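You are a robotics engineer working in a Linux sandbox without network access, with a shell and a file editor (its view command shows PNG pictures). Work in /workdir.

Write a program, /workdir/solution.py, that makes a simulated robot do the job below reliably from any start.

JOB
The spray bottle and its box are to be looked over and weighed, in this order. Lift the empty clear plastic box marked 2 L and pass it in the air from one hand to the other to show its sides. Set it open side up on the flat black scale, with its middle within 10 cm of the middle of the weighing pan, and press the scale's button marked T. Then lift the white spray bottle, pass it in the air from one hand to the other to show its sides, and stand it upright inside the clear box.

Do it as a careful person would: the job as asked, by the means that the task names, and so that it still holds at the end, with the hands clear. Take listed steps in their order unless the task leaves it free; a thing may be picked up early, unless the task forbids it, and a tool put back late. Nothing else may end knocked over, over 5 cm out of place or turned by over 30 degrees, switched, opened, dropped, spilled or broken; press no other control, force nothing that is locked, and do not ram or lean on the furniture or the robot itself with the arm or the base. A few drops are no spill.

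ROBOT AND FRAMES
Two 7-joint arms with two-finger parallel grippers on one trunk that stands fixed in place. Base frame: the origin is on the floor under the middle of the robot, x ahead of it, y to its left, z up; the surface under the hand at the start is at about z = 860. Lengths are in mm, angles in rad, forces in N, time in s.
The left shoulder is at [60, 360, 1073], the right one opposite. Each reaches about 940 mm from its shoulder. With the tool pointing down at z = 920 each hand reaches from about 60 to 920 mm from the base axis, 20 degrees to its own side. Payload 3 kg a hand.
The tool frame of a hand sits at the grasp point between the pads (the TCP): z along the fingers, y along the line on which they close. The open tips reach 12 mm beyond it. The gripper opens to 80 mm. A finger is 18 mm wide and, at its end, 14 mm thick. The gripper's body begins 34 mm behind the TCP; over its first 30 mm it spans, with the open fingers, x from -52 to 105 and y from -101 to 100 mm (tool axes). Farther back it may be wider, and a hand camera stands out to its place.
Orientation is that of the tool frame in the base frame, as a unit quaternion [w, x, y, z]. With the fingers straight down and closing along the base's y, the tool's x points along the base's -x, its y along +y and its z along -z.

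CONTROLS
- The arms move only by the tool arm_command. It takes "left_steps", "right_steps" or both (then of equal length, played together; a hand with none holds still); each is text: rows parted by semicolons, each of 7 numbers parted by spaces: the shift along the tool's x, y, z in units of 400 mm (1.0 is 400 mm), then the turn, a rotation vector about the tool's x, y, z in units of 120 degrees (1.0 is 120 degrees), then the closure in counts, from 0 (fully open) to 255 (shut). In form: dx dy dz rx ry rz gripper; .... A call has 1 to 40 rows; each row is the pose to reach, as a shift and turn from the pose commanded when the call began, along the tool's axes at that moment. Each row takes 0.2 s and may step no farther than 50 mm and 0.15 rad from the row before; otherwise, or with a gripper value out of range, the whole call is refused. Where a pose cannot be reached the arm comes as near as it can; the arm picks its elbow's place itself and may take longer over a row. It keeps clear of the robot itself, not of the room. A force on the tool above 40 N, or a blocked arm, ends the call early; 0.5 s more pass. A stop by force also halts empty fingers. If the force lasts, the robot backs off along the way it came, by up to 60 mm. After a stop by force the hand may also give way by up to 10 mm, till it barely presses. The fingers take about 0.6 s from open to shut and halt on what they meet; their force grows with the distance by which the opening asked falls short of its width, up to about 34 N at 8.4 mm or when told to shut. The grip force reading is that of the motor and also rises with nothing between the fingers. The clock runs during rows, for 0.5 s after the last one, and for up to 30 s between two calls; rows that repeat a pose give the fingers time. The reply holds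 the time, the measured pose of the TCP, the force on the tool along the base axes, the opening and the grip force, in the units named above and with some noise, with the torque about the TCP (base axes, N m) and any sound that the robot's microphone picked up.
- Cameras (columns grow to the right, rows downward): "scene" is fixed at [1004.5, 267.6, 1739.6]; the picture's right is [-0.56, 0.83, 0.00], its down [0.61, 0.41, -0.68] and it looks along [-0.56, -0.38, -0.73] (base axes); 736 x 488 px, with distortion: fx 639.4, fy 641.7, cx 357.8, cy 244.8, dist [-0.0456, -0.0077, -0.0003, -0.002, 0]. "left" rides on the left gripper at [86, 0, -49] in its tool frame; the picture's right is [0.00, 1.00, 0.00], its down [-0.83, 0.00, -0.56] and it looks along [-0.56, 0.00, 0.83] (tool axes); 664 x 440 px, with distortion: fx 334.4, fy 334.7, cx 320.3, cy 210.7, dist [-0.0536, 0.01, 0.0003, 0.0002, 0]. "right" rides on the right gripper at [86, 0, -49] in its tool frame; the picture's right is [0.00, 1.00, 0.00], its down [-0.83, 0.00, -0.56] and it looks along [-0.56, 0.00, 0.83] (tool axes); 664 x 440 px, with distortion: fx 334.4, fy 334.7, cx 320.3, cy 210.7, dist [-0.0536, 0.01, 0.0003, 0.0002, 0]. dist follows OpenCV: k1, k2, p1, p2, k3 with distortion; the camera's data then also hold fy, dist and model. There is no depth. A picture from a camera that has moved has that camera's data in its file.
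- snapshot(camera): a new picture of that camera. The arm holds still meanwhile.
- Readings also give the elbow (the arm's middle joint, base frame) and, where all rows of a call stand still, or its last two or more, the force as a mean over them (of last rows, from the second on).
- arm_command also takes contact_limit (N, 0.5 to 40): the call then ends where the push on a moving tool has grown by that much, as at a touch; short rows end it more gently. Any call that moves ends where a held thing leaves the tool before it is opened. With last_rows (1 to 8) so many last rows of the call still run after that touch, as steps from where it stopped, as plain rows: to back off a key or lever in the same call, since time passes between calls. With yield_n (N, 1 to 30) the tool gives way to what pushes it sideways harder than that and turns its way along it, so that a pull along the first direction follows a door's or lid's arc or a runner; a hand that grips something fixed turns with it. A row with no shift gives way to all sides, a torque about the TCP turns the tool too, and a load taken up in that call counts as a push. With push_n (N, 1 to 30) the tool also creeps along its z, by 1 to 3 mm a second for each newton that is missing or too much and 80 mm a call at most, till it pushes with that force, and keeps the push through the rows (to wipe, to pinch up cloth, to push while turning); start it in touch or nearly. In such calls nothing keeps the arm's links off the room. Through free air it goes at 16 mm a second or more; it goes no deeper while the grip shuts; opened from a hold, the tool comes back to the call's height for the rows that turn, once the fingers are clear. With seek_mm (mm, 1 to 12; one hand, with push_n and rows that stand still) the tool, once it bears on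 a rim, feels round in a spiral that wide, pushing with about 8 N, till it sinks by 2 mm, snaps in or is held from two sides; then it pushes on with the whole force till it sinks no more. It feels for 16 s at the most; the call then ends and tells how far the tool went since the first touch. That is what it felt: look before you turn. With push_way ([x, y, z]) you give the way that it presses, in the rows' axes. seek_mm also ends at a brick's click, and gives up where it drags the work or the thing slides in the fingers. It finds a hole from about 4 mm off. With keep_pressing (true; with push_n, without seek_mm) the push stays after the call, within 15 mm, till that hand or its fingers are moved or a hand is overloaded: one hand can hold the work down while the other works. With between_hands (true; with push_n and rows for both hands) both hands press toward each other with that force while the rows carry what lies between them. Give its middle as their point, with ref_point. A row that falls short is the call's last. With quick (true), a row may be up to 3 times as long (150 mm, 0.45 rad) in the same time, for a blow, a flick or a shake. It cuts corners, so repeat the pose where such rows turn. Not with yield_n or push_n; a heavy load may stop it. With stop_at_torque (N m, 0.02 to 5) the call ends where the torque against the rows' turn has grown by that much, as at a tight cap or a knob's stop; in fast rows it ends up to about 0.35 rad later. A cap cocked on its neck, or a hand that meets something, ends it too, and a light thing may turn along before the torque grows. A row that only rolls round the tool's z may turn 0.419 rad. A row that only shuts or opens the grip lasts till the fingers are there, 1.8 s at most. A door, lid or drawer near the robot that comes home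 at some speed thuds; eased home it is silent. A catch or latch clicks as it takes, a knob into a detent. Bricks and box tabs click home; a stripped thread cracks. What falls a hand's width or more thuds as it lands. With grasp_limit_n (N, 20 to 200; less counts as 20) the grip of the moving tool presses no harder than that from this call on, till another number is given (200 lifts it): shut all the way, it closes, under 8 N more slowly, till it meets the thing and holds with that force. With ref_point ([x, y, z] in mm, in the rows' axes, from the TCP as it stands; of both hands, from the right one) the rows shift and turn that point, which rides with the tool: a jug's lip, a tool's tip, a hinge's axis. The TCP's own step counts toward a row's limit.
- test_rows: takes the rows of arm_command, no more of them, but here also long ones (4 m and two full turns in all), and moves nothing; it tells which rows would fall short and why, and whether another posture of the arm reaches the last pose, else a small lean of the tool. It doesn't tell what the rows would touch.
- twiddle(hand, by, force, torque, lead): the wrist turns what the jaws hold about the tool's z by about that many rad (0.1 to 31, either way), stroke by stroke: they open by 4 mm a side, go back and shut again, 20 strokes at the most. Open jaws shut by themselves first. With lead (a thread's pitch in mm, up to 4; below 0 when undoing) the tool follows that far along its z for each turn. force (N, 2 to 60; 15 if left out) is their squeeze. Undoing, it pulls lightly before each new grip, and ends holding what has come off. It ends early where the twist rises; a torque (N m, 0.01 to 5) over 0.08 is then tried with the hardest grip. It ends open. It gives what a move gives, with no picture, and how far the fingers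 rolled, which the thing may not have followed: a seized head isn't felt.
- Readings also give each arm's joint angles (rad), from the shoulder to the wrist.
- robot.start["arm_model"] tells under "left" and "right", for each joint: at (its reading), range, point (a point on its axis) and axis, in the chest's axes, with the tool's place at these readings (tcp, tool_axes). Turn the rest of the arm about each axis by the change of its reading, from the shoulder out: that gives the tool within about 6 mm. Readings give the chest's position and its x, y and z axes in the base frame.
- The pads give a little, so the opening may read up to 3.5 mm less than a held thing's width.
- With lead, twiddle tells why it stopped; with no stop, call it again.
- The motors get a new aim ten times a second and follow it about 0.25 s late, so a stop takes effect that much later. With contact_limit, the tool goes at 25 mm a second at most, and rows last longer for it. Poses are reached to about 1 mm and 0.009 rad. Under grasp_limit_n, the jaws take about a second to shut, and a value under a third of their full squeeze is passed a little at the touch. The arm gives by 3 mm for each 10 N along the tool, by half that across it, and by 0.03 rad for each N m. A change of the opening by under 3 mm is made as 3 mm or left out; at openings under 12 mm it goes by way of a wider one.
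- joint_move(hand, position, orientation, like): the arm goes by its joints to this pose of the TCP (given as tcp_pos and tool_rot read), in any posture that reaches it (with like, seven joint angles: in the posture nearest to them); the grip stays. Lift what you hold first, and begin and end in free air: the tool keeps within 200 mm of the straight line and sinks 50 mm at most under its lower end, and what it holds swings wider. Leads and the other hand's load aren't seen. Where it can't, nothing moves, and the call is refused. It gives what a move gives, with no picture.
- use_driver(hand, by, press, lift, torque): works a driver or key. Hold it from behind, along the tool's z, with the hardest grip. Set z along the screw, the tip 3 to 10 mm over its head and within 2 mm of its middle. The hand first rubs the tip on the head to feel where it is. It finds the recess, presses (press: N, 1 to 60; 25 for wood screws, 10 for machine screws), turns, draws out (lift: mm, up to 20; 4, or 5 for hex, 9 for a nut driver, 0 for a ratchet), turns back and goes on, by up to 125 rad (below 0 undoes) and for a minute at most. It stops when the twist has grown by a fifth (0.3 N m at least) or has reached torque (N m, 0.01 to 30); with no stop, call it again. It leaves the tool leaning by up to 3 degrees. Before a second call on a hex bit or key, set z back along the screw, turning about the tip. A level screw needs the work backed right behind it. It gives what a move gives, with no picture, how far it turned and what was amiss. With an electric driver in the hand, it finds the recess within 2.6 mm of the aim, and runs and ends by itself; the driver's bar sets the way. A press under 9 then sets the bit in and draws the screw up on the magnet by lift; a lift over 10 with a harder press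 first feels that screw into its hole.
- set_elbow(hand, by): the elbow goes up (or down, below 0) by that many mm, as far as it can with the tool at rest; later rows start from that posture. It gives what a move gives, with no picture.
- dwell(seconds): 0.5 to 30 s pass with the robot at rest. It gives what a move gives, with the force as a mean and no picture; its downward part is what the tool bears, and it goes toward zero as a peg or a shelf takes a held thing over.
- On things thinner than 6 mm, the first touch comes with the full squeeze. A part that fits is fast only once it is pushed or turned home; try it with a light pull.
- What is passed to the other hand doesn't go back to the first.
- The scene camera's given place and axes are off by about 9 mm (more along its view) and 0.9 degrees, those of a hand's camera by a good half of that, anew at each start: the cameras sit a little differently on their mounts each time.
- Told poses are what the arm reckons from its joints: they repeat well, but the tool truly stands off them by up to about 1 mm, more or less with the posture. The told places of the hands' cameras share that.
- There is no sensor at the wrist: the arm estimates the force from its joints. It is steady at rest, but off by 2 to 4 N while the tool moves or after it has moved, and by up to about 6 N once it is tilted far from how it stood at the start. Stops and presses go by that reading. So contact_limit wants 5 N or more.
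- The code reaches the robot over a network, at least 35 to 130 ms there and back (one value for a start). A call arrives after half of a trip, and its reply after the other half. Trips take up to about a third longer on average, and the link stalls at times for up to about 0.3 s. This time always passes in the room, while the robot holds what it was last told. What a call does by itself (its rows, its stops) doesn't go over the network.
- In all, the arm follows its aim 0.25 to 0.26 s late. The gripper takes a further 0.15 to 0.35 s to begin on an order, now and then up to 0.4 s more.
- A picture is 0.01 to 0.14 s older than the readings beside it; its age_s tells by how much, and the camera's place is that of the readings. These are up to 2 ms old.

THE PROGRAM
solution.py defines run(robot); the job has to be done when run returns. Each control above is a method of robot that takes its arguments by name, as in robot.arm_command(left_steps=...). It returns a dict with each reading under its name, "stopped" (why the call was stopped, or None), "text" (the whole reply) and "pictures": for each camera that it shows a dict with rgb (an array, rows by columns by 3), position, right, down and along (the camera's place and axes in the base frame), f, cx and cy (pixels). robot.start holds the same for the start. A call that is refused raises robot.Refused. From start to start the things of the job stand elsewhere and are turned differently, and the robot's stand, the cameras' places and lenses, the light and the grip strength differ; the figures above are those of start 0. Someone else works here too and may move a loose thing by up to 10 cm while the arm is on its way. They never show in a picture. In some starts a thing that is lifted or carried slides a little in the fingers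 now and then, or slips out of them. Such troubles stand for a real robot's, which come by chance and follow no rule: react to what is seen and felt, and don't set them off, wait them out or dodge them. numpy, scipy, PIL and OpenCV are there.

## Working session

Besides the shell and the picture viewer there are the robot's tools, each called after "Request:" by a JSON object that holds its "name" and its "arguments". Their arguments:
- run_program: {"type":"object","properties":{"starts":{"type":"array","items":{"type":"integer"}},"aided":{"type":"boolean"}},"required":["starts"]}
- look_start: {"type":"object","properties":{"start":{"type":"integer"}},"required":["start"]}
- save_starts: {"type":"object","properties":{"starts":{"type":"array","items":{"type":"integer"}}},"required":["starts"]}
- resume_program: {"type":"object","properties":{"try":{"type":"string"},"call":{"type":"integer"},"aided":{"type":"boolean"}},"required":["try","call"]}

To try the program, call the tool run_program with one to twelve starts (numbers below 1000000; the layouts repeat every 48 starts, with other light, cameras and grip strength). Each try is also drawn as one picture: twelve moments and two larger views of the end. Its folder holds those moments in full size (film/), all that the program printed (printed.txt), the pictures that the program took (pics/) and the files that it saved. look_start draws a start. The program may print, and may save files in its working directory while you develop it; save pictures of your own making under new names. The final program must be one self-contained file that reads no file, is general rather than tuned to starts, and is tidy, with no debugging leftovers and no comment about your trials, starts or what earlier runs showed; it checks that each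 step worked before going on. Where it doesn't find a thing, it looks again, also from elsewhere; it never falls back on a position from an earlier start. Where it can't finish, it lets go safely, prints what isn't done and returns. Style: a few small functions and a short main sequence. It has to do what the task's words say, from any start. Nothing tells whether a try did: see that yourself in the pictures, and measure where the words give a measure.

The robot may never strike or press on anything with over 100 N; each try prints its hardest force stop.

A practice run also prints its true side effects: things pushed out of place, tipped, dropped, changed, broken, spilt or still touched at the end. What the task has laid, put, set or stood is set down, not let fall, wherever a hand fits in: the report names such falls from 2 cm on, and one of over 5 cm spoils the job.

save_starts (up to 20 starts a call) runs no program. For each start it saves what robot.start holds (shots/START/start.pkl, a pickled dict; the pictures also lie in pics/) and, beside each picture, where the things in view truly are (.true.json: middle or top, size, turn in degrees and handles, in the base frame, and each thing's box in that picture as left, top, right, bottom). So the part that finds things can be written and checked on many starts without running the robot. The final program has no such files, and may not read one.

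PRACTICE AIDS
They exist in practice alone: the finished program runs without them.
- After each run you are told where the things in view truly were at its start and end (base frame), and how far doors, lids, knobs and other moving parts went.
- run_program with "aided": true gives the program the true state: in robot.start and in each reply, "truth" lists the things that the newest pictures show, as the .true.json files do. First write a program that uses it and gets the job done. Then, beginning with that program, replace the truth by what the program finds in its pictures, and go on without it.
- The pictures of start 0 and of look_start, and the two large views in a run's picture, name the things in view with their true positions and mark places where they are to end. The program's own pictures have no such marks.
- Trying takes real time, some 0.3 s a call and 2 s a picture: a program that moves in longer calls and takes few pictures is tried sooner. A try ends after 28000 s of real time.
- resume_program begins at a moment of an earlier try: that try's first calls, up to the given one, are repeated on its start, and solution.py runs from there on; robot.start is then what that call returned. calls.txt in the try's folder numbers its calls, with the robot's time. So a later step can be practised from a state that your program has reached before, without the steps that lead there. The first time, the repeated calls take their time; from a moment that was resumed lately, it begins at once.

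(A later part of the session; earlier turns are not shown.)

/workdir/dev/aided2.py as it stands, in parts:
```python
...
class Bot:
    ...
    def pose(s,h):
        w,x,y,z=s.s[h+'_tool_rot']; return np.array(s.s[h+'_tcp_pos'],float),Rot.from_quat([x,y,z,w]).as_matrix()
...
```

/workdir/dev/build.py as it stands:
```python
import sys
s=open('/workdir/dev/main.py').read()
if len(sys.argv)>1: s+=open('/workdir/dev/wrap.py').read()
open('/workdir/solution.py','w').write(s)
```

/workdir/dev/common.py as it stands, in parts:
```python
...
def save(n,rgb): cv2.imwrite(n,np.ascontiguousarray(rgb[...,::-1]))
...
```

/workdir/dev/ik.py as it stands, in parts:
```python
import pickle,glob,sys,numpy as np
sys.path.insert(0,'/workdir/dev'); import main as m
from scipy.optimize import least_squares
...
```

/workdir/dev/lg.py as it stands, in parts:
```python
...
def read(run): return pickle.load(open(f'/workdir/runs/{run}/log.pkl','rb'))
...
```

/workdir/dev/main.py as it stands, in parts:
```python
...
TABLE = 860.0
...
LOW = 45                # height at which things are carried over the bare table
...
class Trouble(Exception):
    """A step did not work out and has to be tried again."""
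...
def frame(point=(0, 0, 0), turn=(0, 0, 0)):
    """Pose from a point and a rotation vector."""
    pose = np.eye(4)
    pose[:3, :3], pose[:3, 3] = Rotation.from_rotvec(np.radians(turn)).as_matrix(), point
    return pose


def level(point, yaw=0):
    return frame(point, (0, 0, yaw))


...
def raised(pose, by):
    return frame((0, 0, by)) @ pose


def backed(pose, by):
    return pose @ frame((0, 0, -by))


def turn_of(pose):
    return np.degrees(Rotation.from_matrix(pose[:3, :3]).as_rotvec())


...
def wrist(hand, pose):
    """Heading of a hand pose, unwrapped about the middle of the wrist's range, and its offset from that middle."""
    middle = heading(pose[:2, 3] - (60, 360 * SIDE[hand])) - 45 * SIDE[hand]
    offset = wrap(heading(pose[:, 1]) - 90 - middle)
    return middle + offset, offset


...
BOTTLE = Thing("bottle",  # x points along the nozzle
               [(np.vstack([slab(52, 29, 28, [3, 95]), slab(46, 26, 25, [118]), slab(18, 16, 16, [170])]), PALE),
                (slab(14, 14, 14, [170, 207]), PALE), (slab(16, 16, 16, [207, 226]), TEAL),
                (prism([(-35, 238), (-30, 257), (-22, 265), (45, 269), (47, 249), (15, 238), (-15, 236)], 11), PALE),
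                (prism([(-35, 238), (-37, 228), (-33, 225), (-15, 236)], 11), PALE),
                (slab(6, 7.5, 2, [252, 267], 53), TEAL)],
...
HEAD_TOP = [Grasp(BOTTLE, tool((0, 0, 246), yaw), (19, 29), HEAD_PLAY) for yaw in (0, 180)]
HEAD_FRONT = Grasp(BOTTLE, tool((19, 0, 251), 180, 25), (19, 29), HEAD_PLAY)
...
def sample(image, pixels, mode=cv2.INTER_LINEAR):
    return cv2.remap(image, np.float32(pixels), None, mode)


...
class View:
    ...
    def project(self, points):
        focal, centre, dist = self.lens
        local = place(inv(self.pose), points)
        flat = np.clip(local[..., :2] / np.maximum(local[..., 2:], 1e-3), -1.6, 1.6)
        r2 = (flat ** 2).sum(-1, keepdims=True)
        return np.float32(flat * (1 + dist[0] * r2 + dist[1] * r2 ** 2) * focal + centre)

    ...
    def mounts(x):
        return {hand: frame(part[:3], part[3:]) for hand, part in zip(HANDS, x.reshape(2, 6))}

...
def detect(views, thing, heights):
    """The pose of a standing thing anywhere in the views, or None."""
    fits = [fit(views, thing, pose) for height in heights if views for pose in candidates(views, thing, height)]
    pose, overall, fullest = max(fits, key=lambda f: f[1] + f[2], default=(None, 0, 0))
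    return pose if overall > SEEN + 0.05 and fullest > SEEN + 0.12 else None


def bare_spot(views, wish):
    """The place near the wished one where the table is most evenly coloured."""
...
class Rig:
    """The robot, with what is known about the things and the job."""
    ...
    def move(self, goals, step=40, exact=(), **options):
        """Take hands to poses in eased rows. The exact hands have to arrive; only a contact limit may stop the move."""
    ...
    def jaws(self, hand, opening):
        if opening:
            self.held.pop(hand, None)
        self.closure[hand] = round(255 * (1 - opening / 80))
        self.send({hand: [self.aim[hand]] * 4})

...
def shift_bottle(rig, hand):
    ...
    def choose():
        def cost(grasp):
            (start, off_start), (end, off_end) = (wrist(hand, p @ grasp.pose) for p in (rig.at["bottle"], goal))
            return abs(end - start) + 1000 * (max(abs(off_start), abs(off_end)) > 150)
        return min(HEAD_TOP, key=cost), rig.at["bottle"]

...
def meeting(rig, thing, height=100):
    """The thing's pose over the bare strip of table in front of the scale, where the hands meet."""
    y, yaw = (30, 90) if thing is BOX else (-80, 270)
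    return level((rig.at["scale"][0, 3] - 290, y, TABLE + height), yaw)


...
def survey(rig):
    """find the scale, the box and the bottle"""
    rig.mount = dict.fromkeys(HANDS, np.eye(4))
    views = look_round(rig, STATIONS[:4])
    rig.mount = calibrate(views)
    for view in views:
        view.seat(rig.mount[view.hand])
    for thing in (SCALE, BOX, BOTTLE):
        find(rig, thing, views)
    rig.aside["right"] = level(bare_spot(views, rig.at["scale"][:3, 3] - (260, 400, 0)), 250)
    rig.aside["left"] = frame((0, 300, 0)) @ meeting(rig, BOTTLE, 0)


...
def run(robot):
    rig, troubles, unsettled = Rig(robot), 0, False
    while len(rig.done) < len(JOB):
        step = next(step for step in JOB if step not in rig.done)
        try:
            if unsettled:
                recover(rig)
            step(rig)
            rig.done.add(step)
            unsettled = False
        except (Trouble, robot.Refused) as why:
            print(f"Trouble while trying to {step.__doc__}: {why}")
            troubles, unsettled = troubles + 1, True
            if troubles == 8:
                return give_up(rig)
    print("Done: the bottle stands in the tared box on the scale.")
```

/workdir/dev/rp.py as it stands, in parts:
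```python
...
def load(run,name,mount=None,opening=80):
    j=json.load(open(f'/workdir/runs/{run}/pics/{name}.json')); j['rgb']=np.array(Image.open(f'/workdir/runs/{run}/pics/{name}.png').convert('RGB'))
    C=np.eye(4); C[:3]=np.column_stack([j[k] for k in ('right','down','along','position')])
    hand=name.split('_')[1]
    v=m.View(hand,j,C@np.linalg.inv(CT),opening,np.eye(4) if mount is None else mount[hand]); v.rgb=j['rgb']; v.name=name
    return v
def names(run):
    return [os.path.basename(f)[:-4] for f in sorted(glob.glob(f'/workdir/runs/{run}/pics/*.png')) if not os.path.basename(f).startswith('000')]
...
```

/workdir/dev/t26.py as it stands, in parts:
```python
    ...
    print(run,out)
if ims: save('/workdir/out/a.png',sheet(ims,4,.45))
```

```bash
cd /workdir; echo; grep -l "" runs/*/printed.txt | wc -l; grep -H "slipped\|slid in" runs/*/printed.txt | sed 's/runs.//; s/.printed.txt//; s/Trouble while trying to//' | cut -c1-150 | uniq | tail -40
```

```text
319
035_start214: pass the box from the left hand to the right: the box slipped out of the left hand
036_start227: pass the bottle from the right hand to the left: the bottle slipped out of the right hand
039_start226: pass the bottle from the right hand to the left: the bottle slipped out of the right hand
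041_start226: pass the bottle from the right hand to the left: the bottle slipped out of the right hand
043_start226:Trouble the bottle slipped out of the right hand
044_start226:Trouble the box slipped out of the left hand
045_start226:Trouble FRONT the bottle slipped out of the right hand
046_start226:The bottle slid in the right hand and is taken anew.
047_start226: stand the bottle in the box: the bottle slipped out of the left hand
047_start75:The bottle slid in the left hand and is taken anew.
047_start76: set the box on the scale: the box slipped out of the right hand
048_start245:The bottle slid in the right hand and is taken anew.
048_start245: pass the bottle from the right hand to the left: the bottle slipped out of the right hand
048_start245:The bottle slid in the right hand and is taken anew.
048_start246: stand the bottle out of the way to the scale: the bottle slipped out of the right hand
049_start250: pass the bottle from the right hand to the left: the bottle slipped out of the right hand
049_start250:The bottle slid in the right hand and is taken anew.
049_start261: stand the bottle out of the way to the scale: the bottle slipped out of the right hand
052_start267:The bottle slid in the right hand and is taken anew.
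052_start270:The bottle slid in the right hand and is taken anew.
052_start270: pass the bottle from the right hand to the left: the bottle slipped out of the right hand
054_start270: pass the bottle from the right hand to the left: slipped
055_start270:Trouble in topple the bottle slipped out of the right hand
056_start76: set the box on the scale: the box slipped out of the right hand
059_start75: stand the bottle in the box: the bottle slipped out of the left hand
059_start76: set the box on the scale: the box slipped out of the right hand
061_start270:Trouble the bottle slipped out of the left hand
062_start284: pass the box from the left hand to the right: the box slipped out of the left hand
063_start294: pass the box from the left hand to the right: the box slipped out of the left hand
063_start294:The bottle slid in the right hand and is taken anew.
067_start280:The bottle slid in the left hand and is taken anew.
068_start306:The bottle slid in the right hand and is taken anew.
068_start306: pass the box from the left hand to the right: the box slipped out of the left hand
071_start245:The bottle slid in the right hand and is taken anew.
071_start280: pass the box from the left hand to the right: the box slipped out of the left hand
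072_start311:The bottle slid in the right hand and is taken anew.
072_start316: pass the box from the left hand to the right: the box slipped out of the left hand
072_start322:The bottle slid in the right hand and is taken anew.
079_start341: stand the bottle out of the way to the scale: the bottle slipped out of the right hand
079_start344: pass the bottle from the right hand to the left: the bottle slipped out of the right hand
```

```bash
cd /workdir && cat > /tmp/top.py <<'EOF'
import sys; sys.path.insert(0,'/workdir/dev')
import numpy as np, main as m, rp, cv2
from PIL import Image
out=[]
for run in ('079_start344','079_start335','076_start324'):
    mt=rp.mounts(run); ns=rp.names(run); vs=[rp.load(run,n,mt) for n in ns[:8]]+[rp.load(run,ns[-1],mt)]*0
    sc=m.detect(vs,m.SCALE,(m.TABLE,)); print(run,np.round(sc[:3,3]), np.round(m.bare_spot(vs,sc[:3,3]-(260,400,0))-sc[:3,3]))
    x,y=np.mgrid[-500:200:2,-800:300:2]; g=np.dstack([x+sc[0,3],y+sc[1,3],np.full(x.shape,860.)])
    L=[]
    for v in vs:
        p=v.project(g); im=m.sample(v.rgb,p).astype(float); im[m.sample(v.clear,p)<.99]=np.nan; L.append(im)
    im=np.nan_to_num(np.nanmedian(L,0)).astype(np.uint8).copy()
    for k in range(-500,200,100): cv2.line(im,(0,(k+500)//2),(8,(k+500)//2),(255,0,0),1); cv2.putText(im,str(k),(10,(k+500)//2+4),0,.35,(255,0,0),1)
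    for k in range(-700,300,100): cv2.line(im,((k+800)//2,0),((k+800)//2,8),(255,0,0),1); cv2.putText(im,str(k),((k+800)//2-14,20),0,.35,(255,0,0),1)
    cv2.circle(im,(200,120),5,(0,0,255),2)
    out.append(im[:,:430])
Image.fromarray(np.hstack(out)).save('/workdir/out/a.png')
EOF
python3 /tmp/top.py 2>&1 | grep -v -i warn
```

```text
  im=np.nan_to_num(np.nanmedian(L,0)).astype(np.uint8).copy()
079_start344 [ 781. -100.  860.] [-260. -400.    0.]
079_start335 [ 734. -148.  860.] [-260. -400.    0.]
076_start324 [ 833. -199.  860.] [-260. -400.    0.]
```

View /workdir/out/a.png

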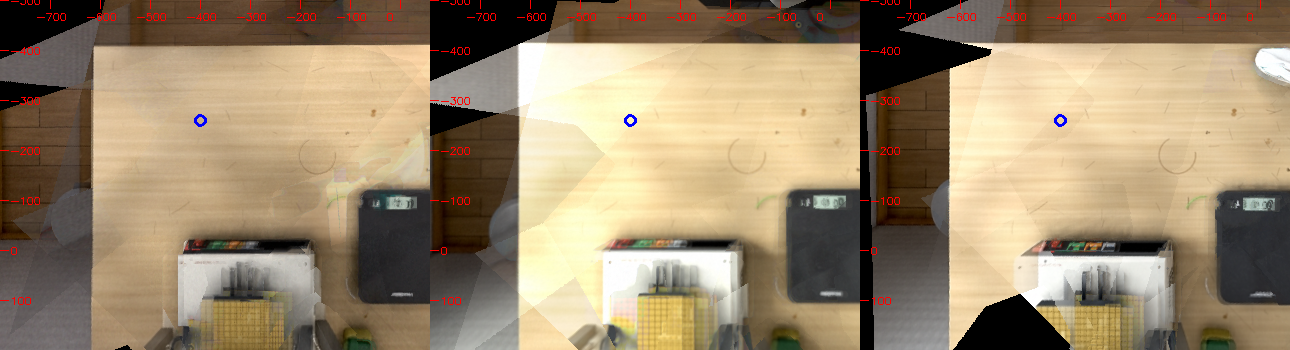

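```bash
cd /workdir
python3 - <<'EOF'
s=open('dev/main.py').read()
old='''    rig.aside["right"] = level(bare_spot(views, rig.at["scale"][:3, 3] - (260, 400, 0)), 250)
'''
new='''    # Its flat sides face along the table there, so that it does not go over the edge if it slips and topples.
    rig.aside["right"] = level(bare_spot(views, rig.at["scale"][:3, 3] - (245, 380, 0)), 160)
'''
assert old in s; s=s.replace(old,new)
old='''            return abs(end - start) + 1000 * (max(abs(off_start), abs(off_end)) > 150)
'''
new='''            return abs(end - start) + 100 * max(abs(off_start), abs(off_end), 145)
'''
assert old in s; s=s.replace(old,new)
open('dev/main.py','w').write(s)
EOF
cat > /tmp/ikp.py <<'EOF'
import sys,glob,json; sys.path.insert(0,'/workdir/dev')
import numpy as np, main as m, ik
from scipy.optimize import least_squares
lo,hi=np.array(ik.am['range']).T
def solve(G):
    off=m.wrist('right',G)[1]
    q0=np.array([-0.2,-0.2,0,2.1,0,1.2,np.clip(-0.79-np.radians(off),lo[6]+.01,hi[6]-.01)])
    def f(q):
        d=np.linalg.inv(G)@ik.fk(q); return np.r_[d[:3,3],m.turn_of(d)*5,q[2]*2]
    s=least_squares(f,q0); return s.x,np.minimum(s.x-lo,hi-s.x).min(),np.abs(s.fun[:6]).max(),off
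for sx in (733,833):
  for sy in (-100,-200):
    for dx,dy in ((0,0),(-40,-80),(-40,80),(40,-80)):
        g=m.level((sx-245+dx,sy-380+dy,860),160)
        r=[solve(G) for G in (g@m.HEAD_TOP[0].pose,m.raised(g,125)@m.HEAD_TOP[0].pose,g@m.HEAD_FRONT.pose,m.raised(m.backed(g@m.HEAD_FRONT.pose,120),50))]
        print(sx,sy,dx,dy,' | '.join('margin %.2f err %.1f off %.0f'%x[1:] for x in r))
EOF
python3 /tmp/ikp.py; cat dev/probe_fall.py | cut -c1-220
```

```text
733 -100 0 0 margin 0.58 err 0.0 off 131 | margin 0.58 err 0.0 off 131 | margin 0.33 err 0.0 off -50 | margin 0.61 err 0.0 off -50
733 -100 -40 -80 margin 0.38 err 0.0 off 142 | margin 0.38 err 0.0 off 142 | margin 0.32 err 0.0 off -37 | margin 0.60 err 0.0 off -36
733 -100 -40 80 margin 0.55 err 0.0 off 121 | margin 0.75 err 0.0 off 121 | margin 0.21 err 0.0 off -60 | margin 0.54 err 0.0 off -62
733 -100 40 -80 margin 0.45 err 0.0 off 138 | margin 0.45 err 0.0 off 138 | margin 0.51 err 0.0 off -42 | margin 0.74 err 0.0 off -41
733 -200 0 0 margin 0.38 err 0.0 off 142 | margin 0.38 err 0.0 off 142 | margin 0.43 err 0.0 off -38 | margin 0.68 err 0.0 off -37
733 -200 -40 -80 margin 0.20 err 0.0 off 153 | margin 0.20 err 0.0 off 153 | margin 0.48 err 0.0 off -27 | margin 0.73 err 0.0 off -24
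733 -200 -40 80 margin 0.51 err 0.0 off 135 | margin 0.51 err 0.0 off 135 | margin 0.25 err 0.0 off -45 | margin 0.56 err 0.0 off -45
733 -200 40 -80 margin 0.29 err 0.0 off 148 | margin 0.29 err 0.0 off 148 | margin 0.66 err 0.0 off -32 | margin 0.86 err 0.0 off -31
833 -100 0 0 margin 0.63 err 0.0 off 128 | margin 0.63 err 0.0 off 128 | margin 0.61 err 0.0 off -52 | margin 0.82 err 0.0 off -53
833 -100 -40 -80 margin 0.47 err 0.0 off 137 | margin 0.47 err 0.0 off 137 | margin 0.56 err 0.0 off -43 | margin 0.78 err 0.0 off -42
833 -100 -40 80 margin 0.77 err 0.0 off 120 | margin 0.77 err 0.0 off 120 | margin 0.47 err 0.0 off -61 | margin 0.72 err 0.0 off -63
833 -100 40 -80 margin 0.52 err 0.0 off 134 | margin 0.52 err 0.0 off 134 | margin 0.79 err 0.0 off -46 | margin 0.97 err 0.0 off -46
833 -200 0 0 margin 0.46 err 0.0 off 138 | margin 0.46 err 0.0 off 138 | margin 0.70 err 0.0 off -42 | margin 0.89 err 0.0 off -42
833 -200 -40 -80 margin 0.30 err 0.0 off 147 | margin 0.30 err 0.0 off 147 | margin 0.71 err 0.0 off -33 | margin 0.91 err 0.0 off -32
833 -200 -40 80 margin 0.58 err 0.0 off 131 | margin 0.58 err 0.0 off 131 | margin 0.50 err 0.0 off -49 | margin 0.74 err 0.0 off -50
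833 -200 40 -80 margin 0.37 err 0.0 off 143 | margin 0.37 err 0.0 off 143 | margin 0.94 err 0.0 off -37 | margin 1.10 err 0.0 off -36

# ======== dev probe: topple the bottle in several directions, from 052_start270 call 89
_init0=Rig.__init__
def _init(s,robot):
    _init0(s,robot)
    s.mount={'left':frame((0.53,0.96,-6.62),(-0.41,-0.02,-0.27)),'right':frame((-2.74,2.63,-0.22),(-0.66,-0.9,-0.14))}
    s.at={'scale':level((783,-200,860),0),'box':level((786,-168,878),127),'bottle':level((523,-600,860),250)}
    s.aside={'right':level((523,-600,860),250),'left':frame((0,300,0))@meeting(s,BOTTLE,0)}
Rig.__init__=_init
CASES=[((520,-400),90),((520,-200),270),((600,-330),135),((600,-400),200),((440,-450),20),((500,60),90),((560,400),250)]
def topple(rig,spot,way):
    hand='left' if rig.at['bottle'][1,3]+spot[1]>100 else 'right'
    def cost(o):
        g,goal=o; (a,oa),(b,ob)=(wrist(hand,p@g.pose) for p in (rig.at['bottle'],goal))
        return abs(a-b)+1000*(max(abs(oa),abs(ob))>140)
    g,goal=min(((g,level((*spot,TABLE),way+k)) for g in HEAD_TOP for k in (90,-90)),key=cost)
    pick(rig,hand,lambda:(g,rig.at['bottle']))
    rig.carry(hand,raised(goal,LOW))
    edge=level((*spot,TABLE),way)@frame((26,0,0))
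    rig.carry(hand,raised(edge@frame(turn=(0,24,0))@inv(edge)@goal,2),12)
    rig.let_go(hand); rig.at['bottle']=goal; rig.lost=['bottle']
def run(robot):
    rig=Rig(robot)
    try:
        for spot,way in CASES:
            print('CASE',spot,way)
            try: topple(rig,spot,way)
            except Trouble as why: print('Trouble in topple',why)
            for n in range(3):
                try:
                    recover(rig); print('RECOVERED',_true('bottle')); break
                except Trouble as why: print('Trouble',why)
            else: break
    finally: _pk.dump(_LOG,open('log.pkl','wb')); print(' '*3000)
```

```bash
cd /workdir && cp dev/main.py dev/main_v20.py && python3 - <<'EOF'
import pickle, numpy as np
mt=pickle.load(open('/workdir/out/mount_079_start344.pkl','rb'))
open('/workdir/dev/probe344b.py','w').write('''

_i0=Rig.__init__
def _i(rig,robot):
    _i0(rig,robot)
    rig.mount={h:np.array(v) for h,v in %r.items()}
    rig.at={'scale':level((783,-100,TABLE),0),'box':level((787,-67,878),126),'bottle':level((521,-500,TABLE),250)}
    rig.aside={'right':level((538,-480,TABLE),160),'left':frame((0,300,0))@meeting(rig,BOTTLE,0)}
    rig.done={survey,clear_way,pass_box,set_box,press_tare}
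Rig.__init__=_i
_WAYS=[250,70,250]
_lo0=lift_off
def lift_off(rig,hand,pose):
    r=_lo0(rig,hand,pose)
    if rig.held[hand] is HEAD_FRONT and _WAYS:
        way=_WAYS.pop(0); print('FORCED TOPPLE toward',way)
        edge=level(pose[:3,3],way)
        rig.move({hand:raised(edge@frame(turn=(0,20,0))@inv(edge)@pose,LOW)@rig.hold[hand]},12)
        rig.jaws(hand,80); rig.robot.dwell(seconds=2)
        r=rig.robot.snapshot(camera='scene'); print('LANDED',[(t['centre'],t['yaw'],t['tilt']) for t in r.get('truth',[]) if t['name']=='spray bottle'])
        rig.at['bottle']=pose; rig.lost.append('bottle'); raise Trouble('forced slip')
    return r
''' % {h:np.round(v,6).tolist() for h,v in mt.items()})
EOF
python3 dev/build.py dev && cat dev/probe344b.py >> solution.py
```

```text
(no output)
```

Request:
{"name": "resume_program", "arguments": {"try": "079_start344", "call": 73, "aided": true}}

```text
start 344: the program ran to its end; ended at 667 s after 376 calls; force stops 0; side effects: none; picture: runs/081_start344/film.png
truly, at the start (base frame, mm): finished parts box middle [473.0, 191.0, 901.0], turned 173.0 degrees; bench scale pan top [783.0, -100.0, 878.0], turned -90.0 degrees; bench scale tare button middle [679.0, -155.0, 879.0], slid to -0.0 (shut 0.0, open 2.0); spray bottle middle [567.0, 8.0, 995.0], turned 2.0 degrees; tray top [473.0, 191.0, 864.0], turned 173.0 degrees; spray bottle trigger middle [530.0, 7.0, 1085.0], turned to -0.0 degrees (shut 0.0, open 20.0); printed peg middle [670.0, 205.0, 875.0], turned -90.0 degrees; thick printed peg middle [655.0, 155.0, 875.0], turned -90.0 degrees; index card middle [680.0, 335.0, 861.0], turned -94.0 degrees; printed hook middle [751.0, 171.0, 864.0], turned -65.0 degrees; printed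 hook middle [681.0, 84.0, 864.0], turned -140.0 degrees; printed base plate middle [785.0, 315.0, 866.0], turned -86.0 degrees; filament scrap middle [683.0, -228.0, 861.0], turned -60.0 degrees; printed test cube middle [760.0, 65.0, 870.0], turned -75.0 degrees; bench scale middle [765.0, -100.0, 869.0], turned -90.0 degrees; index card middle [685.0, 485.0, 861.0], turned -87.0 degrees
truly, at the end (base frame, mm): finished parts box middle [787.0, -67.0, 919.0], turned -54.0 degrees; bench scale pan top [783.0, -100.0, 878.0], turned -90.0 degrees; bench scale tare button middle [679.0, -155.0, 879.0], slid to -0.0 (shut 0.0, open 2.0); spray bottle middle [525.0, -487.0, 995.0], turned 135.0 degrees; tray top [787.0, -67.0, 882.0], turned -54.0 degrees; spray bottle trigger middle [551.0, -514.0, 1085.0], turned to -0.0 degrees (shut 0.0, open 20.0); print head middle [891.0, -402.0, 1080.0], slid to 90.0 (shut 0.0, open 100.0)
truly, parts that move: bench scale tare button slides from 0 (shut) to 2 (open) mm: -0 at the start, -0 to 2 on the way, -0 at the end; spray bottle trigger turns from 0 (shut) to 20 (open) degrees: -0 at the start, -0 to -0 on the way, -0 at the end; print head slides from 0 (shut) to 100 (open) mm: 90 at the start, 90 to 90 on the way, 90 at the end; printer spool turns from 0 (shut) to 360 (open) degrees: -0 at the start, -0 to -0 on the way, -0 at the end; printer power switch turns from -11 (shut) to 11 (open) degrees: -11 at the start, -11 to -11 on the way, -11 at the end; printer print button slides from 0 (shut) to 2 (open) mm: -0 at the start, -0 to -0 on the way, -0 at the end; printer heat button slides from 0 (shut) to 2 (open) mm: -0 at the start, -0 to -0 on the way, -0 at the end; printer file button slides from 0 (shut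) to 2 (open) mm: -0 at the start, -0 to -0 on the way, -0 at the end
```

```bash
cd /workdir && cp dev/solution_v19_clean.py solution.py; grep -v "^  [lr] " runs/081_start344/printed.txt | cut -c1-135 | head -70
```

```text
STEP pass_bottle
FIT v0 bottle (521 -500 860 y-110 t0.0) -> (523 -499 860 y-110 t0.0) q0.77/0.77 true [520.0, -501.0, 995.0] y70.0 t0 ERR [ 1.4 -1.1  0.
FIT v1 bottle (523 -499 860 y-110 t0.0) -> (523 -499 860 y-110 t0.0) q0.79/0.79 true [520.0, -501.0, 995.0] y70.0 t0 ERR [ 1.3 -1.4  0.
FIT v2 bottle (523 -499 860 y-110 t0.0) -> (522 -500 860 y-110 t0.0) q0.80/0.80 true [520.0, -501.0, 995.0] y70.0 t0 ERR [ 0.5 -2.4  0.
Trouble while trying to pass the bottle from the right hand to the left: the bottle slipped out of the right hand
DETECT v4 bottle (521 -498 860 y-109 t0.0) ['0.81/0.81', '0.81/0.81', '0.25/0.25', '0.11/0.11', '0.53/0.53', '0.54/0.54', '0.14/0.14', 
STEP pass_bottle
FIT v5 bottle (521 -498 860 y-109 t0.0) -> (524 -500 860 y-109 t0.0) q0.78/0.78 true [522.0, -502.0, 995.0] y70.0 t0 ERR [ 0.9 -1.4  0.
FIT v6 bottle (524 -500 860 y-109 t0.0) -> (524 -500 860 y-109 t0.0) q0.80/0.80 true [522.0, -502.0, 995.0] y70.0 t0 ERR [ 0.9 -1.5  0.
FIT v7 bottle (524 -500 860 y-109 t0.0) -> (523 -501 860 y-109 t0.0) q0.81/0.81 true [522.0, -502.0, 995.0] y70.0 t0 ERR [ 0.1 -2.2  0.
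HEAD 0.00 False 23036 slide -0
FIT v10 bottle (538 -480 860 y160 t0.0) -> (537 -482 860 y160 t0.0) q0.77/0.77 true [535.0, -479.0, 995.0] y-20.0 t0 ERR [-1.5 -1.8  0.
FIT v11 bottle (537 -482 860 y160 t0.0) -> (537 -482 860 y160 t0.0) q0.74/0.54 true [535.0, -479.0, 995.0] y-20.0 t0 ERR [-1.6 -1.8 -0.
FIT v12 bottle (537 -482 860 y160 t0.0) -> (536 -481 860 y161 t0.0) q0.75/0.59 true [535.0, -479.0, 995.0] y-20.0 t0 ERR [-1.8 -1.2 -0.
FIT v13 bottle (536 -481 860 y161 t0.0) -> (534 -481 860 y160 t0.0) q0.66/0.51 true [535.0, -479.0, 995.0] y-20.0 t0 ERR [-4.5 -0.4  0.
HEAD 0.04 False 20533 slide 1
FORCED TOPPLE toward 250
LANDED [([510.0, -539.0, 992.0], -21.0, 25)]
Trouble while trying to pass the bottle from the right hand to the left: forced slip
DETECT v16 bottle None ['0.20/0.20', '0.23/0.23', '0.17/0.17', '0.11/0.11', '0.13/0.13', '0.23/0.23', '0.24/0.24', '0.21/0.21'] true [4
DETECT v22 bottle None ['0.09/0.13', '0.11/0.06', '0.09/0.16', '0.09/0.13', '0.13/0.24', '0.04/0.07', '0.08/0.05', '0.09/0.08'] true [4
DETECT v28 bottle None ['0.28/0.33', '0.31/0.23', '0.20/0.21', '0.22/0.26', '0.24/0.23', '0.26/0.24', '0.17/0.18', '0.32/0.39'] true [4
DETECT v29 bottle (530 -525 860 y-109 t0.0) ['0.78/0.78', '0.19/0.19', '0.25/0.25', '0.23/0.23'] true [483.0, -651.0, 887.0] y-19.0 t91
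FIT v30 bottle (530 -525 860 y-109 t0.0) -> (528 -528 860 y-109 t0.0) q0.84/0.27 true [483.0, -651.0, 887.0] y-19.0 t91 ERR [ 43.9 119.
FIT v31 bottle (528 -528 860 y-109 t0.0) -> (528 -524 860 y-109 t0.0) q0.84/0.22 true [483.0, -651.0, 887.0] y-19.0 t91 ERR [ 44.  123.
FIT v32 bottle (528 -524 860 y-109 t0.0) -> (529 -520 860 y-109 t0.0) q0.81/0.16 true [483.0, -651.0, 887.0] y-19.0 t91 ERR [ 44.8 127.
DETECT v34 bottle (524 -521 860 y-36 t0.0) ['0.86/0.86', '0.50/0.50', '0.86/0.86', '0.50/0.50', '0.63/0.63', '0.49/0.49', '0.63/0.63', 
STEP pass_bottle
FIT v35 bottle (524 -521 860 y-36 t0.0) -> (527 -522 860 y-35 t0.0) q0.82/0.82 true [529.0, -524.0, 995.0] y144.0 t0 ERR [ 0.6  0.  -0.
FIT v36 bottle (527 -522 860 y-35 t0.0) -> (527 -523 860 y-35 t0.0) q0.82/0.82 true [529.0, -524.0, 995.0] y144.0 t0 ERR [ 0.9 -0.6 -0.
FIT v37 bottle (527 -523 860 y-35 t0.0) -> (528 -523 860 y-35 t0.0) q0.80/0.80 true [529.0, -524.0, 995.0] y144.0 t0 ERR [ 1.8 -0.8 -0.
HEAD 0.01 False 23782 slide 0
FIT v40 bottle (538 -480 860 y160 t0.0) -> (540 -484 860 y160 t0.0) q0.78/0.78 true [537.0, -481.0, 995.0] y-20.0 t0 ERR [ 0.1 -1.5  0.
FIT v41 bottle (540 -484 860 y160 t0.0) -> (540 -484 860 y160 t0.0) q0.76/0.56 true [537.0, -481.0, 995.0] y-20.0 t0 ERR [-0.4 -1.5  0.
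FIT v42 bottle (540 -484 860 y160 t0.0) -> (539 -483 860 y161 t0.0) q0.74/0.58 true [537.0, -481.0, 995.0] y-20.0 t0 ERR [-1.3 -0.9  0.
FIT v43 bottle (539 -483 860 y161 t0.0) -> (537 -483 860 y161 t0.0) q0.67/0.52 true [537.0, -481.0, 995.0] y-20.0 t0 ERR [-3.1 -0.4  0.
HEAD 0.01 False 20816 slide 0
FORCED TOPPLE toward 70
LANDED [([557.0, -420.0, 992.0], -18.0, 26)]
Trouble while trying to pass the bottle from the right hand to the left: forced slip
DETECT v46 bottle None ['0.20/0.20', '0.19/0.19', '0.08/0.08', '0.23/0.23', '0.31/0.31', '0.30/0.30', '0.08/0.08', '0.30/0.30'] true [6
DETECT v52 bottle None ['0.05/0.08', '0.11/0.18', '0.11/0.15', '0.07/0.09', '0.10/0.18', '0.09/0.10', '0.07/0.11', '0.04/0.06'] true [6
DETECT v58 bottle None ['0.08/0.15', '0.08/0.19', '0.15/0.09', '0.09/0.13', '0.14/0.16', '0.15/0.16', '0.08/0.10', '0.16/0.17'] true [6
DETECT v59 bottle (551 -437 860 y69 t0.0) ['0.77/0.77', '0.16/0.16', '0.21/0.21', '0.24/0.24'] true [600.0, -309.0, 887.0] y-21.0 t91
FIT v60 bottle (551 -437 860 y69 t0.0) -> (556 -435 860 y69 t0.0) q0.81/0.26 true [600.0, -309.0, 887.0] y-21.0 t91 ERR [ -42.9 -123.1 
FIT v61 bottle (556 -435 860 y69 t0.0) -> (555 -439 860 y70 t0.0) q0.83/0.22 true [600.0, -309.0, 887.0] y-21.0 t91 ERR [ -43.7 -127.1 
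FIT v62 bottle (555 -439 860 y70 t0.0) -> (555 -444 860 y70 t0.0) q0.77/0.15 true [600.0, -309.0, 887.0] y-21.0 t91 ERR [ -43.4 -131.7 
DETECT v64 bottle (552 -450 860 y150 t0.0) ['0.85/0.85', '0.85/0.85', '0.85/0.85', '0.47/0.47', '0.74/0.74', '0.73/0.73', '0.44/0.44', 
STEP pass_bottle
FIT v65 bottle (552 -450 860 y150 t0.0) -> (554 -450 860 y150 t0.0) q0.72/0.53 true [552.0, -447.0, 995.0] y-30.0 t0 ERR [-1.1 -1.1 -0.
FIT v66 bottle (554 -450 860 y150 t0.0) -> (553 -449 860 y150 t0.0) q0.72/0.56 true [552.0, -447.0, 995.0] y-30.0 t0 ERR [-2.5 -0.6 -0.
FIT v67 bottle (553 -449 860 y150 t0.0) -> (551 -448 860 y150 t0.0) q0.64/0.50 true [552.0, -447.0, 995.0] y-30.0 t0 ERR [-3.7  0.6  0.
Trouble while trying to pass the bottle from the right hand to the left: the bottle slipped out of the right hand
DETECT v69 bottle (545 -443 860 y148 t0.0) ['0.84/0.84', '0.84/0.84', '0.84/0.84', '0.59/0.59', '0.72/0.72', '0.23/0.23', '0.72/0.72', 
STEP pass_bottle
FIT v70 bottle (545 -443 860 y148 t0.0) -> (546 -443 860 y146 t0.0) q0.72/0.53 true [543.0, -440.0, 995.0] y-34.0 t0 ERR [ 0.  -1.5 -0.
FIT v71 bottle (546 -443 860 y146 t0.0) -> (544 -443 860 y146 t0.0) q0.72/0.56 true [543.0, -440.0, 995.0] y-34.0 t0 ERR [-1.8 -0.9 -0.
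FIT v72 bottle (544 -443 860 y146 t0.0) -> (543 -442 860 y147 t0.0) q0.61/0.48 true [543.0, -440.0, 995.0] y-34.0 t0 ERR [-2.6 -0.1 -0.
HEAD 0.00 False 20235 slide 0
FORCED TOPPLE toward 250
LANDED [([449.0, -599.0, 887.0], -31.0, 91)]
Trouble while trying to pass the bottle from the right hand to the left: forced slip
DETECT v75 bottle None ['0.08/0.08', '0.21/0.21', '0.17/0.17', '0.20/0.20', '0.15/0.15', '0.21/0.21', '0.22/0.22', '0.18/0.18'] true [4
DETECT v81 bottle None ['0.09/0.09', '0.09/0.16', '0.06/0.06', '0.13/0.15', '0.04/0.05', '0.09/0.08', '0.08/0.10', '0.08/0.15'] true [4
DETECT v87 bottle None ['0.27/0.21', '0.17/0.14', '0.13/0.14', '0.14/0.19', '0.13/0.14', '0.10/0.12', '0.15/0.16', '0.10/0.07'] true [4
DETECT v88 bottle (522 -485 860 y-121 t0.0) ['0.82/0.82', '0.17/0.17', '0.45/0.45', '0.26/0.26'] true [449.0, -599.0, 887.0] y-31.0 t91
FIT v89 bottle (522 -485 860 y-121 t0.0) -> (521 -487 860 y-121 t0.0) q0.81/0.25 true [449.0, -599.0, 887.0] y-31.0 t91 ERR [ 69.8 108.
FIT v90 bottle (521 -487 860 y-121 t0.0) -> (522 -484 860 y-121 t0.0) q0.84/0.21 true [449.0, -599.0, 887.0] y-31.0 t91 ERR [ 71.1 111.
FIT v91 bottle (522 -484 860 y-121 t0.0) -> (523 -482 860 y-121 t0.0) q0.82/0.16 true [449.0, -599.0, 887.0] y-31.0 t91 ERR [ 72.7 114.
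Trouble while trying to pass the bottle from the right hand to the left: the right hand did not get to its place
```

```bash
cd /workdir; md5sum solution.py dev/solution_v19_clean.py
n=$(grep -n "did not get to its place" runs/081_start344/printed.txt | head -1 | cut -d: -f1); sed -n "$((n-22)),$((n+40))p" runs/081_start344/printed.txt | cut -c1-170; echo ...; grep "Trouble\|Not done\|Done" runs/081_start344/printed.txt | cut -c1-170
```

```text
a5a50d23f48f2dcce020e512a457c167  solution.py
a5a50d23f48f2dcce020e512a457c167  dev/solution_v19_clean.py
DETECT v87 bottle None ['0.27/0.21', '0.17/0.14', '0.13/0.14', '0.14/0.19', '0.13/0.14', '0.10/0.12', '0.15/0.16', '0.10/0.07'] true [449.0, -599.0, 887.0] y-31.0 t91
  l 548.4 [ 440  370 1300] e0/0.7 Fz -0.1 op 79.8 q 0.4 -0.5 -0.3 2.0 -0.1 1.7 0.1  
  r 550.7 [ 440 -370 1300] e0/0.3 Fz 0.1 op 80.0 q -1.9 0.9 2.4 1.9 -0.5 1.9 0.6  
  r 552.6 [ 472 -421 1320] e0/0.4 Fz -1.5 op 80.0 q -1.8 0.6 2.1 1.6 -0.4 2.1 0.6  
DETECT v88 bottle (522 -485 860 y-121 t0.0) ['0.82/0.82', '0.17/0.17', '0.45/0.45', '0.26/0.26'] true [449.0, -599.0, 887.0] y-31.0 t91
  r 555.1 [ 440 -370 1300] e0/0.3 Fz 0.1 op 80.0 q -1.9 0.9 2.4 1.9 -0.5 1.9 0.6  
  r 556.8 [ 440 -371 1300] e1/0.3 Fz 0.5 op 56.0 q -1.9 0.9 2.4 1.9 -0.5 1.9 0.6  
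  r 561.6 [ 427 -641 1270] e1/0.4 Fz -0.1 op 56.0 q -2.5 0.6 2.2 1.8 -0.5 1.7 1.9  
FIT v89 bottle (522 -485 860 y-121 t0.0) -> (521 -487 860 y-121 t0.0) q0.81/0.25 true [449.0, -599.0, 887.0] y-31.0 t91 ERR [ 69.8 108.7 108. ]
  r 564.4 [ 428 -640 1006] e1/0.3 Fz 0.2 op 56.0 q -2.5 0.6 1.9 2.4 -0.7 1.1 2.0  
FIT v90 bottle (521 -487 860 y-121 t0.0) -> (522 -484 860 y-121 t0.0) q0.84/0.21 true [449.0, -599.0, 887.0] y-31.0 t91 ERR [ 71.1 111.7 108. ]
  r 566.4 [ 427 -641  942] e0/0.3 Fz 0.8 op 56.0 q -2.3 0.4 1.7 2.5 -0.6 0.8 1.9  
FIT v91 bottle (522 -484 860 y-121 t0.0) -> (523 -482 860 y-121 t0.0) q0.82/0.16 true [449.0, -599.0, 887.0] y-31.0 t91 ERR [ 72.7 114.2 108. ]
  r 569.4 [ 429 -637  886] e1/0.3 Fz -0.5 op 56.0 q -2.0 0.3 1.3 2.5 -0.5 0.6 1.8 14 
  r 571.2 [ 428 -637  886] e1/0.3 Fz -0.2 op 38.1 q -2.0 0.3 1.3 2.5 -0.5 0.6 1.8  
  r 573.4 [ 429 -637  932] e0/0.2 Fz -4.2 op 36.8 q -2.4 0.2 1.7 2.5 -0.3 0.7 1.7  
  r 577.1 [ 562 -635  958] e1/0.3 Fz -4.3 op 35.0 q -1.5 0.3 1.1 2.2 -1.0 0.7 1.6  
  r 579.9 [ 610 -581  993] e1/0.3 Fz -4.7 op 33.9 q -1.5 0.2 1.1 2.3 -1.3 0.5 1.5  
  r 582.5 [ 614 -518 1020] e1/0.2 Fz -2.8 op 32.3 q -1.6 0.2 1.2 2.3 -2.1 0.1 2.0  
  r 584.8 [ 581 -477 1039] e1/0.2 Fz -3.8 op 31.0 q -2.0 0.9 1.6 2.4 -2.6 0.2 1.6  
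  r 587.2 [ 537 -473 1047] e1/0.6 Fz -7.5 op 30.9 q -1.9 1.2 1.4 2.3 -2.5 -0.3 1.0  
  r 588.7 [ 526 -484 1046] e27/18.3 Fz -8.4 op 30.9 q -1.9 1.3 1.4 2.1 -2.9 -0.6 1.3  
Trouble while trying to pass the bottle from the right hand to the left: the right hand did not get to its place
  r 590.0 [ 525 -487 1045] e116/83.7 Fz -4.3 op 31.0 q -1.9 1.3 1.4 2.1 -2.8 -0.5 1.3 6 stopped in row 3 (right hand): TOUCH
  r 591.9 [ 525 -487 1046] e0/0.2 Fz 0.1 op 80.0 q -1.9 1.3 1.4 2.1 -2.8 -0.5 1.3  
  r 593.2 [ 501 -505 1053] e81/0.5 Fz 0.4 op 80.0 q -2.0 1.3 1.4 2.1 -2.9 -0.6 1.3  
  r 594.4 [ 502 -503 1097] e173/0.6 Fz 1.0 op 80.0 q -2.0 1.2 1.5 2.1 -2.9 -0.6 1.4  
  r 596.2 [ 483 -461 1159] e173/62.2 Fz -1.1 op 80.0 q -2.3 0.7 2.0 2.2 -2.9 -0.6 2.0  
  r 597.1 [ 480 -461 1162] e112/0.1 Fz -0.5 op 80.0 q -2.4 0.7 2.0 2.2 -2.9 -0.6 2.0  
  r 598.1 [ 480 -460 1167] e103/0.7 Fz 0.0 op 80.0 q -2.4 0.7 2.0 2.2 -2.8 -0.6 2.0  
  r 599.0 [ 479 -457 1169] e162/61.2 Fz -0.1 op 80.0 q -2.4 0.6 2.1 2.2 -2.8 -0.6 2.0  
  r 599.8 [ 478 -456 1170] e151/82.3 Fz -0.3 op 80.0 q -2.4 0.6 2.1 2.2 -2.8 -0.6 2.1  
DETECT v93 bottle None ['0.19/0.08', '0.19/0.08', '0.24/0.10', '0.25/0.09', '0.17/0.02', '0.09/0.04', '0.10/0.05', '0.10/0.05'] true [525.0, -487.0, 995.0] y135.0 t0
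  r 601.9 [ 479 -455 1176] e95/0.2 Fz -0.7 op 80.0 q -2.5 0.6 2.1 2.2 -2.8 -0.6 2.1  
  l 602.6 [ 441  369 1298] e67/49.9 Fz -0.6 op 79.8 q 0.4 -0.5 -0.3 2.0 -0.1 1.7 0.1  
  r 602.6 [ 479 -454 1175] e150/71.2 Fz -0.5 op 80.0 q -2.5 0.6 2.1 2.2 -2.8 -0.6 2.1  
  l 603.5 [ 442  366 1298] e139/17.5 Fz 0.0 op 79.8 q 0.4 -0.5 -0.3 2.0 -0.1 1.7 0.1  
  r 603.5 [ 479 -450 1176] e258/76.3 Fz 1.0 op 80.0 q -2.5 0.6 2.2 2.2 -2.8 -0.6 2.1  
  l 604.6 [ 448  356 1294] e175/44.5 Fz -1.8 op 79.8 q 0.4 -0.5 -0.3 2.0 -0.1 1.7 0.2  
  r 604.6 [ 482 -440 1176] e239/90.4 Fz 1.2 op 80.0 q -2.6 0.5 2.3 2.2 -2.8 -0.6 2.1  
DETECT v99 bottle None ['0.12/0.13', '0.12/0.14', '0.12/0.13', '0.15/0.18', '0.16/0.18', '0.13/0.17', '0.13/0.20', '0.14/0.16'] true [525.0, -487.0, 995.0] y135.0 t0
  r 608.0 [ 482 -439 1180] e90/0.7 Fz 0.9 op 80.0 q -2.6 0.5 2.3 2.2 -2.7 -0.6 2.1  
  l 608.8 [ 450  359 1295] e168/24.7 Fz -1.9 op 79.8 q 0.4 -0.5 -0.3 2.0 -0.1 1.7 0.1  
  r 608.8 [ 483 -439 1181] e173/68.2 Fz 1.4 op 80.0 q -2.6 0.5 2.3 2.2 -2.7 -0.6 2.1  
  l 609.6 [ 455  354 1297] e231/30.5 Fz -1.2 op 79.8 q 0.4 -0.5 -0.3 1.9 -0.1 1.7 0.1  
  r 609.6 [ 484 -437 1180] e324/58.1 Fz 0.2 op 80.0 q -2.7 0.5 2.3 2.2 -2.7 -0.6 2.1  
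  l 610.7 [ 453  351 1298] e123/26.4 Fz -1.5 op 79.8 q 0.4 -0.5 -0.3 1.9 -0.1 1.7 0.2  
  r 610.7 [ 484 -436 1180] e265/84.6 Fz 0.3 op 80.0 q -2.7 0.5 2.3 2.2 -2.7 -0.6 2.1  
DETECT v105 bottle None ['0.13/0.13', '0.15/0.17', '0.15/0.17', '0.14/0.15', '0.11/0.13', '0.11/0.13', '0.12/0.11', '0.11/0.11'] true [525.0, -487.0, 995.0] y135.0 t0
  r 614.1 [ 480 -437 1183] e112/0.1 Fz 0.6 op 80.0 q -2.7 0.5 2.4 2.2 -2.7 -0.6 2.1  
  l 615.6 [ 440  371 1300] e1/0.4 Fz -0.3 op 79.8 q 0.4 -0.5 -0.3 2.0 -0.1 1.7 0.1  
  r 616.6 [ 480 -436 1187] e83/0.6 Fz 0.3 op 80.0 q -2.7 0.5 2.4 2.2 -2.7 -0.6 2.1  
  r 617.4 [ 480 -435 1187] e137/56.7 Fz 0.3 op 80.0 q -2.7 0.5 2.4 2.2 -2.7 -0.6 2.1  
  r 618.1 [ 480 -435 1187] e136/78.6 Fz 0.5 op 80.0 q -2.7 0.5 2.4 2.2 -2.7 -0.6 2.1  
DETECT v106 bottle None ['0.25/0.11', '0.18/0.17', '0.28/0.25', '0.20/0.13'] true [525.0, -487.0, 995.0] y135.0 t0
  r 619.6 [ 481 -435 1190] e80/0.7 Fz -0.1 op 80.0 q -2.8 0.5 2.4 2.2 -2.7 -0.6 2.1  
  l 620.4 [ 442  369 1299] e67/49.6 Fz -0.1 op 79.8 q 0.4 -0.5 -0.3 2.0 -0.1 1.7 0.1  
  r 620.4 [ 481 -434 1191] e125/70.6 Fz -0.2 op 80.0 q -2.8 0.5 2.4 2.2 -2.7 -0.6 2.1  
  l 621.4 [ 442  366 1299] e139/17.4 Fz 0.0 op 79.8 q 0.4 -0.5 -0.3 2.0 -0.1 1.7 0.1  
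  r 621.4 [ 481 -432 1190] e236/73.8 Fz 0.4 op 80.0 q -2.8 0.5 2.4 2.2 -2.7 -0.6 2.1  
  l 622.5 [ 447  355 1294] e175/44.7 Fz -1.8 op 79.8 q 0.4 -0.5 -0.2 2.0 -0.1 1.7 0.2  
  r 622.5 [ 482 -428 1189] e226/88.9 Fz 1.0 op 80.0 q -2.8 0.5 2.5 2.2 -2.7 -0.6 2.1  
DETECT v112 bottle None ['0.14/0.19', '0.19/0.21', '0.21/0.23', '0.14/0.26'] true [525.0, -487.0, 995.0] y135.0 t0
...
Trouble while trying to pass the bottle from the right hand to the left: the bottle slipped out of the right hand
Trouble while trying to pass the bottle from the right hand to the left: forced slip
Trouble while trying to pass the bottle from the right hand to the left: forced slip
Trouble while trying to pass the bottle from the right hand to the left: the bottle slipped out of the right hand
Trouble while trying to pass the bottle from the right hand to the left: forced slip
Trouble while trying to pass the bottle from the right hand to the left: the right hand did not get to its place
Trouble while trying to pass the bottle from the right hand to the left: the bottle is not to be seen anywhere
Trouble while trying to pass the bottle from the right hand to the left: the bottle is not to be seen anywhere
Not done: pass the bottle from the right hand to the left; stand the bottle in the box; see the bottle upright in the box, with the hands clear
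```

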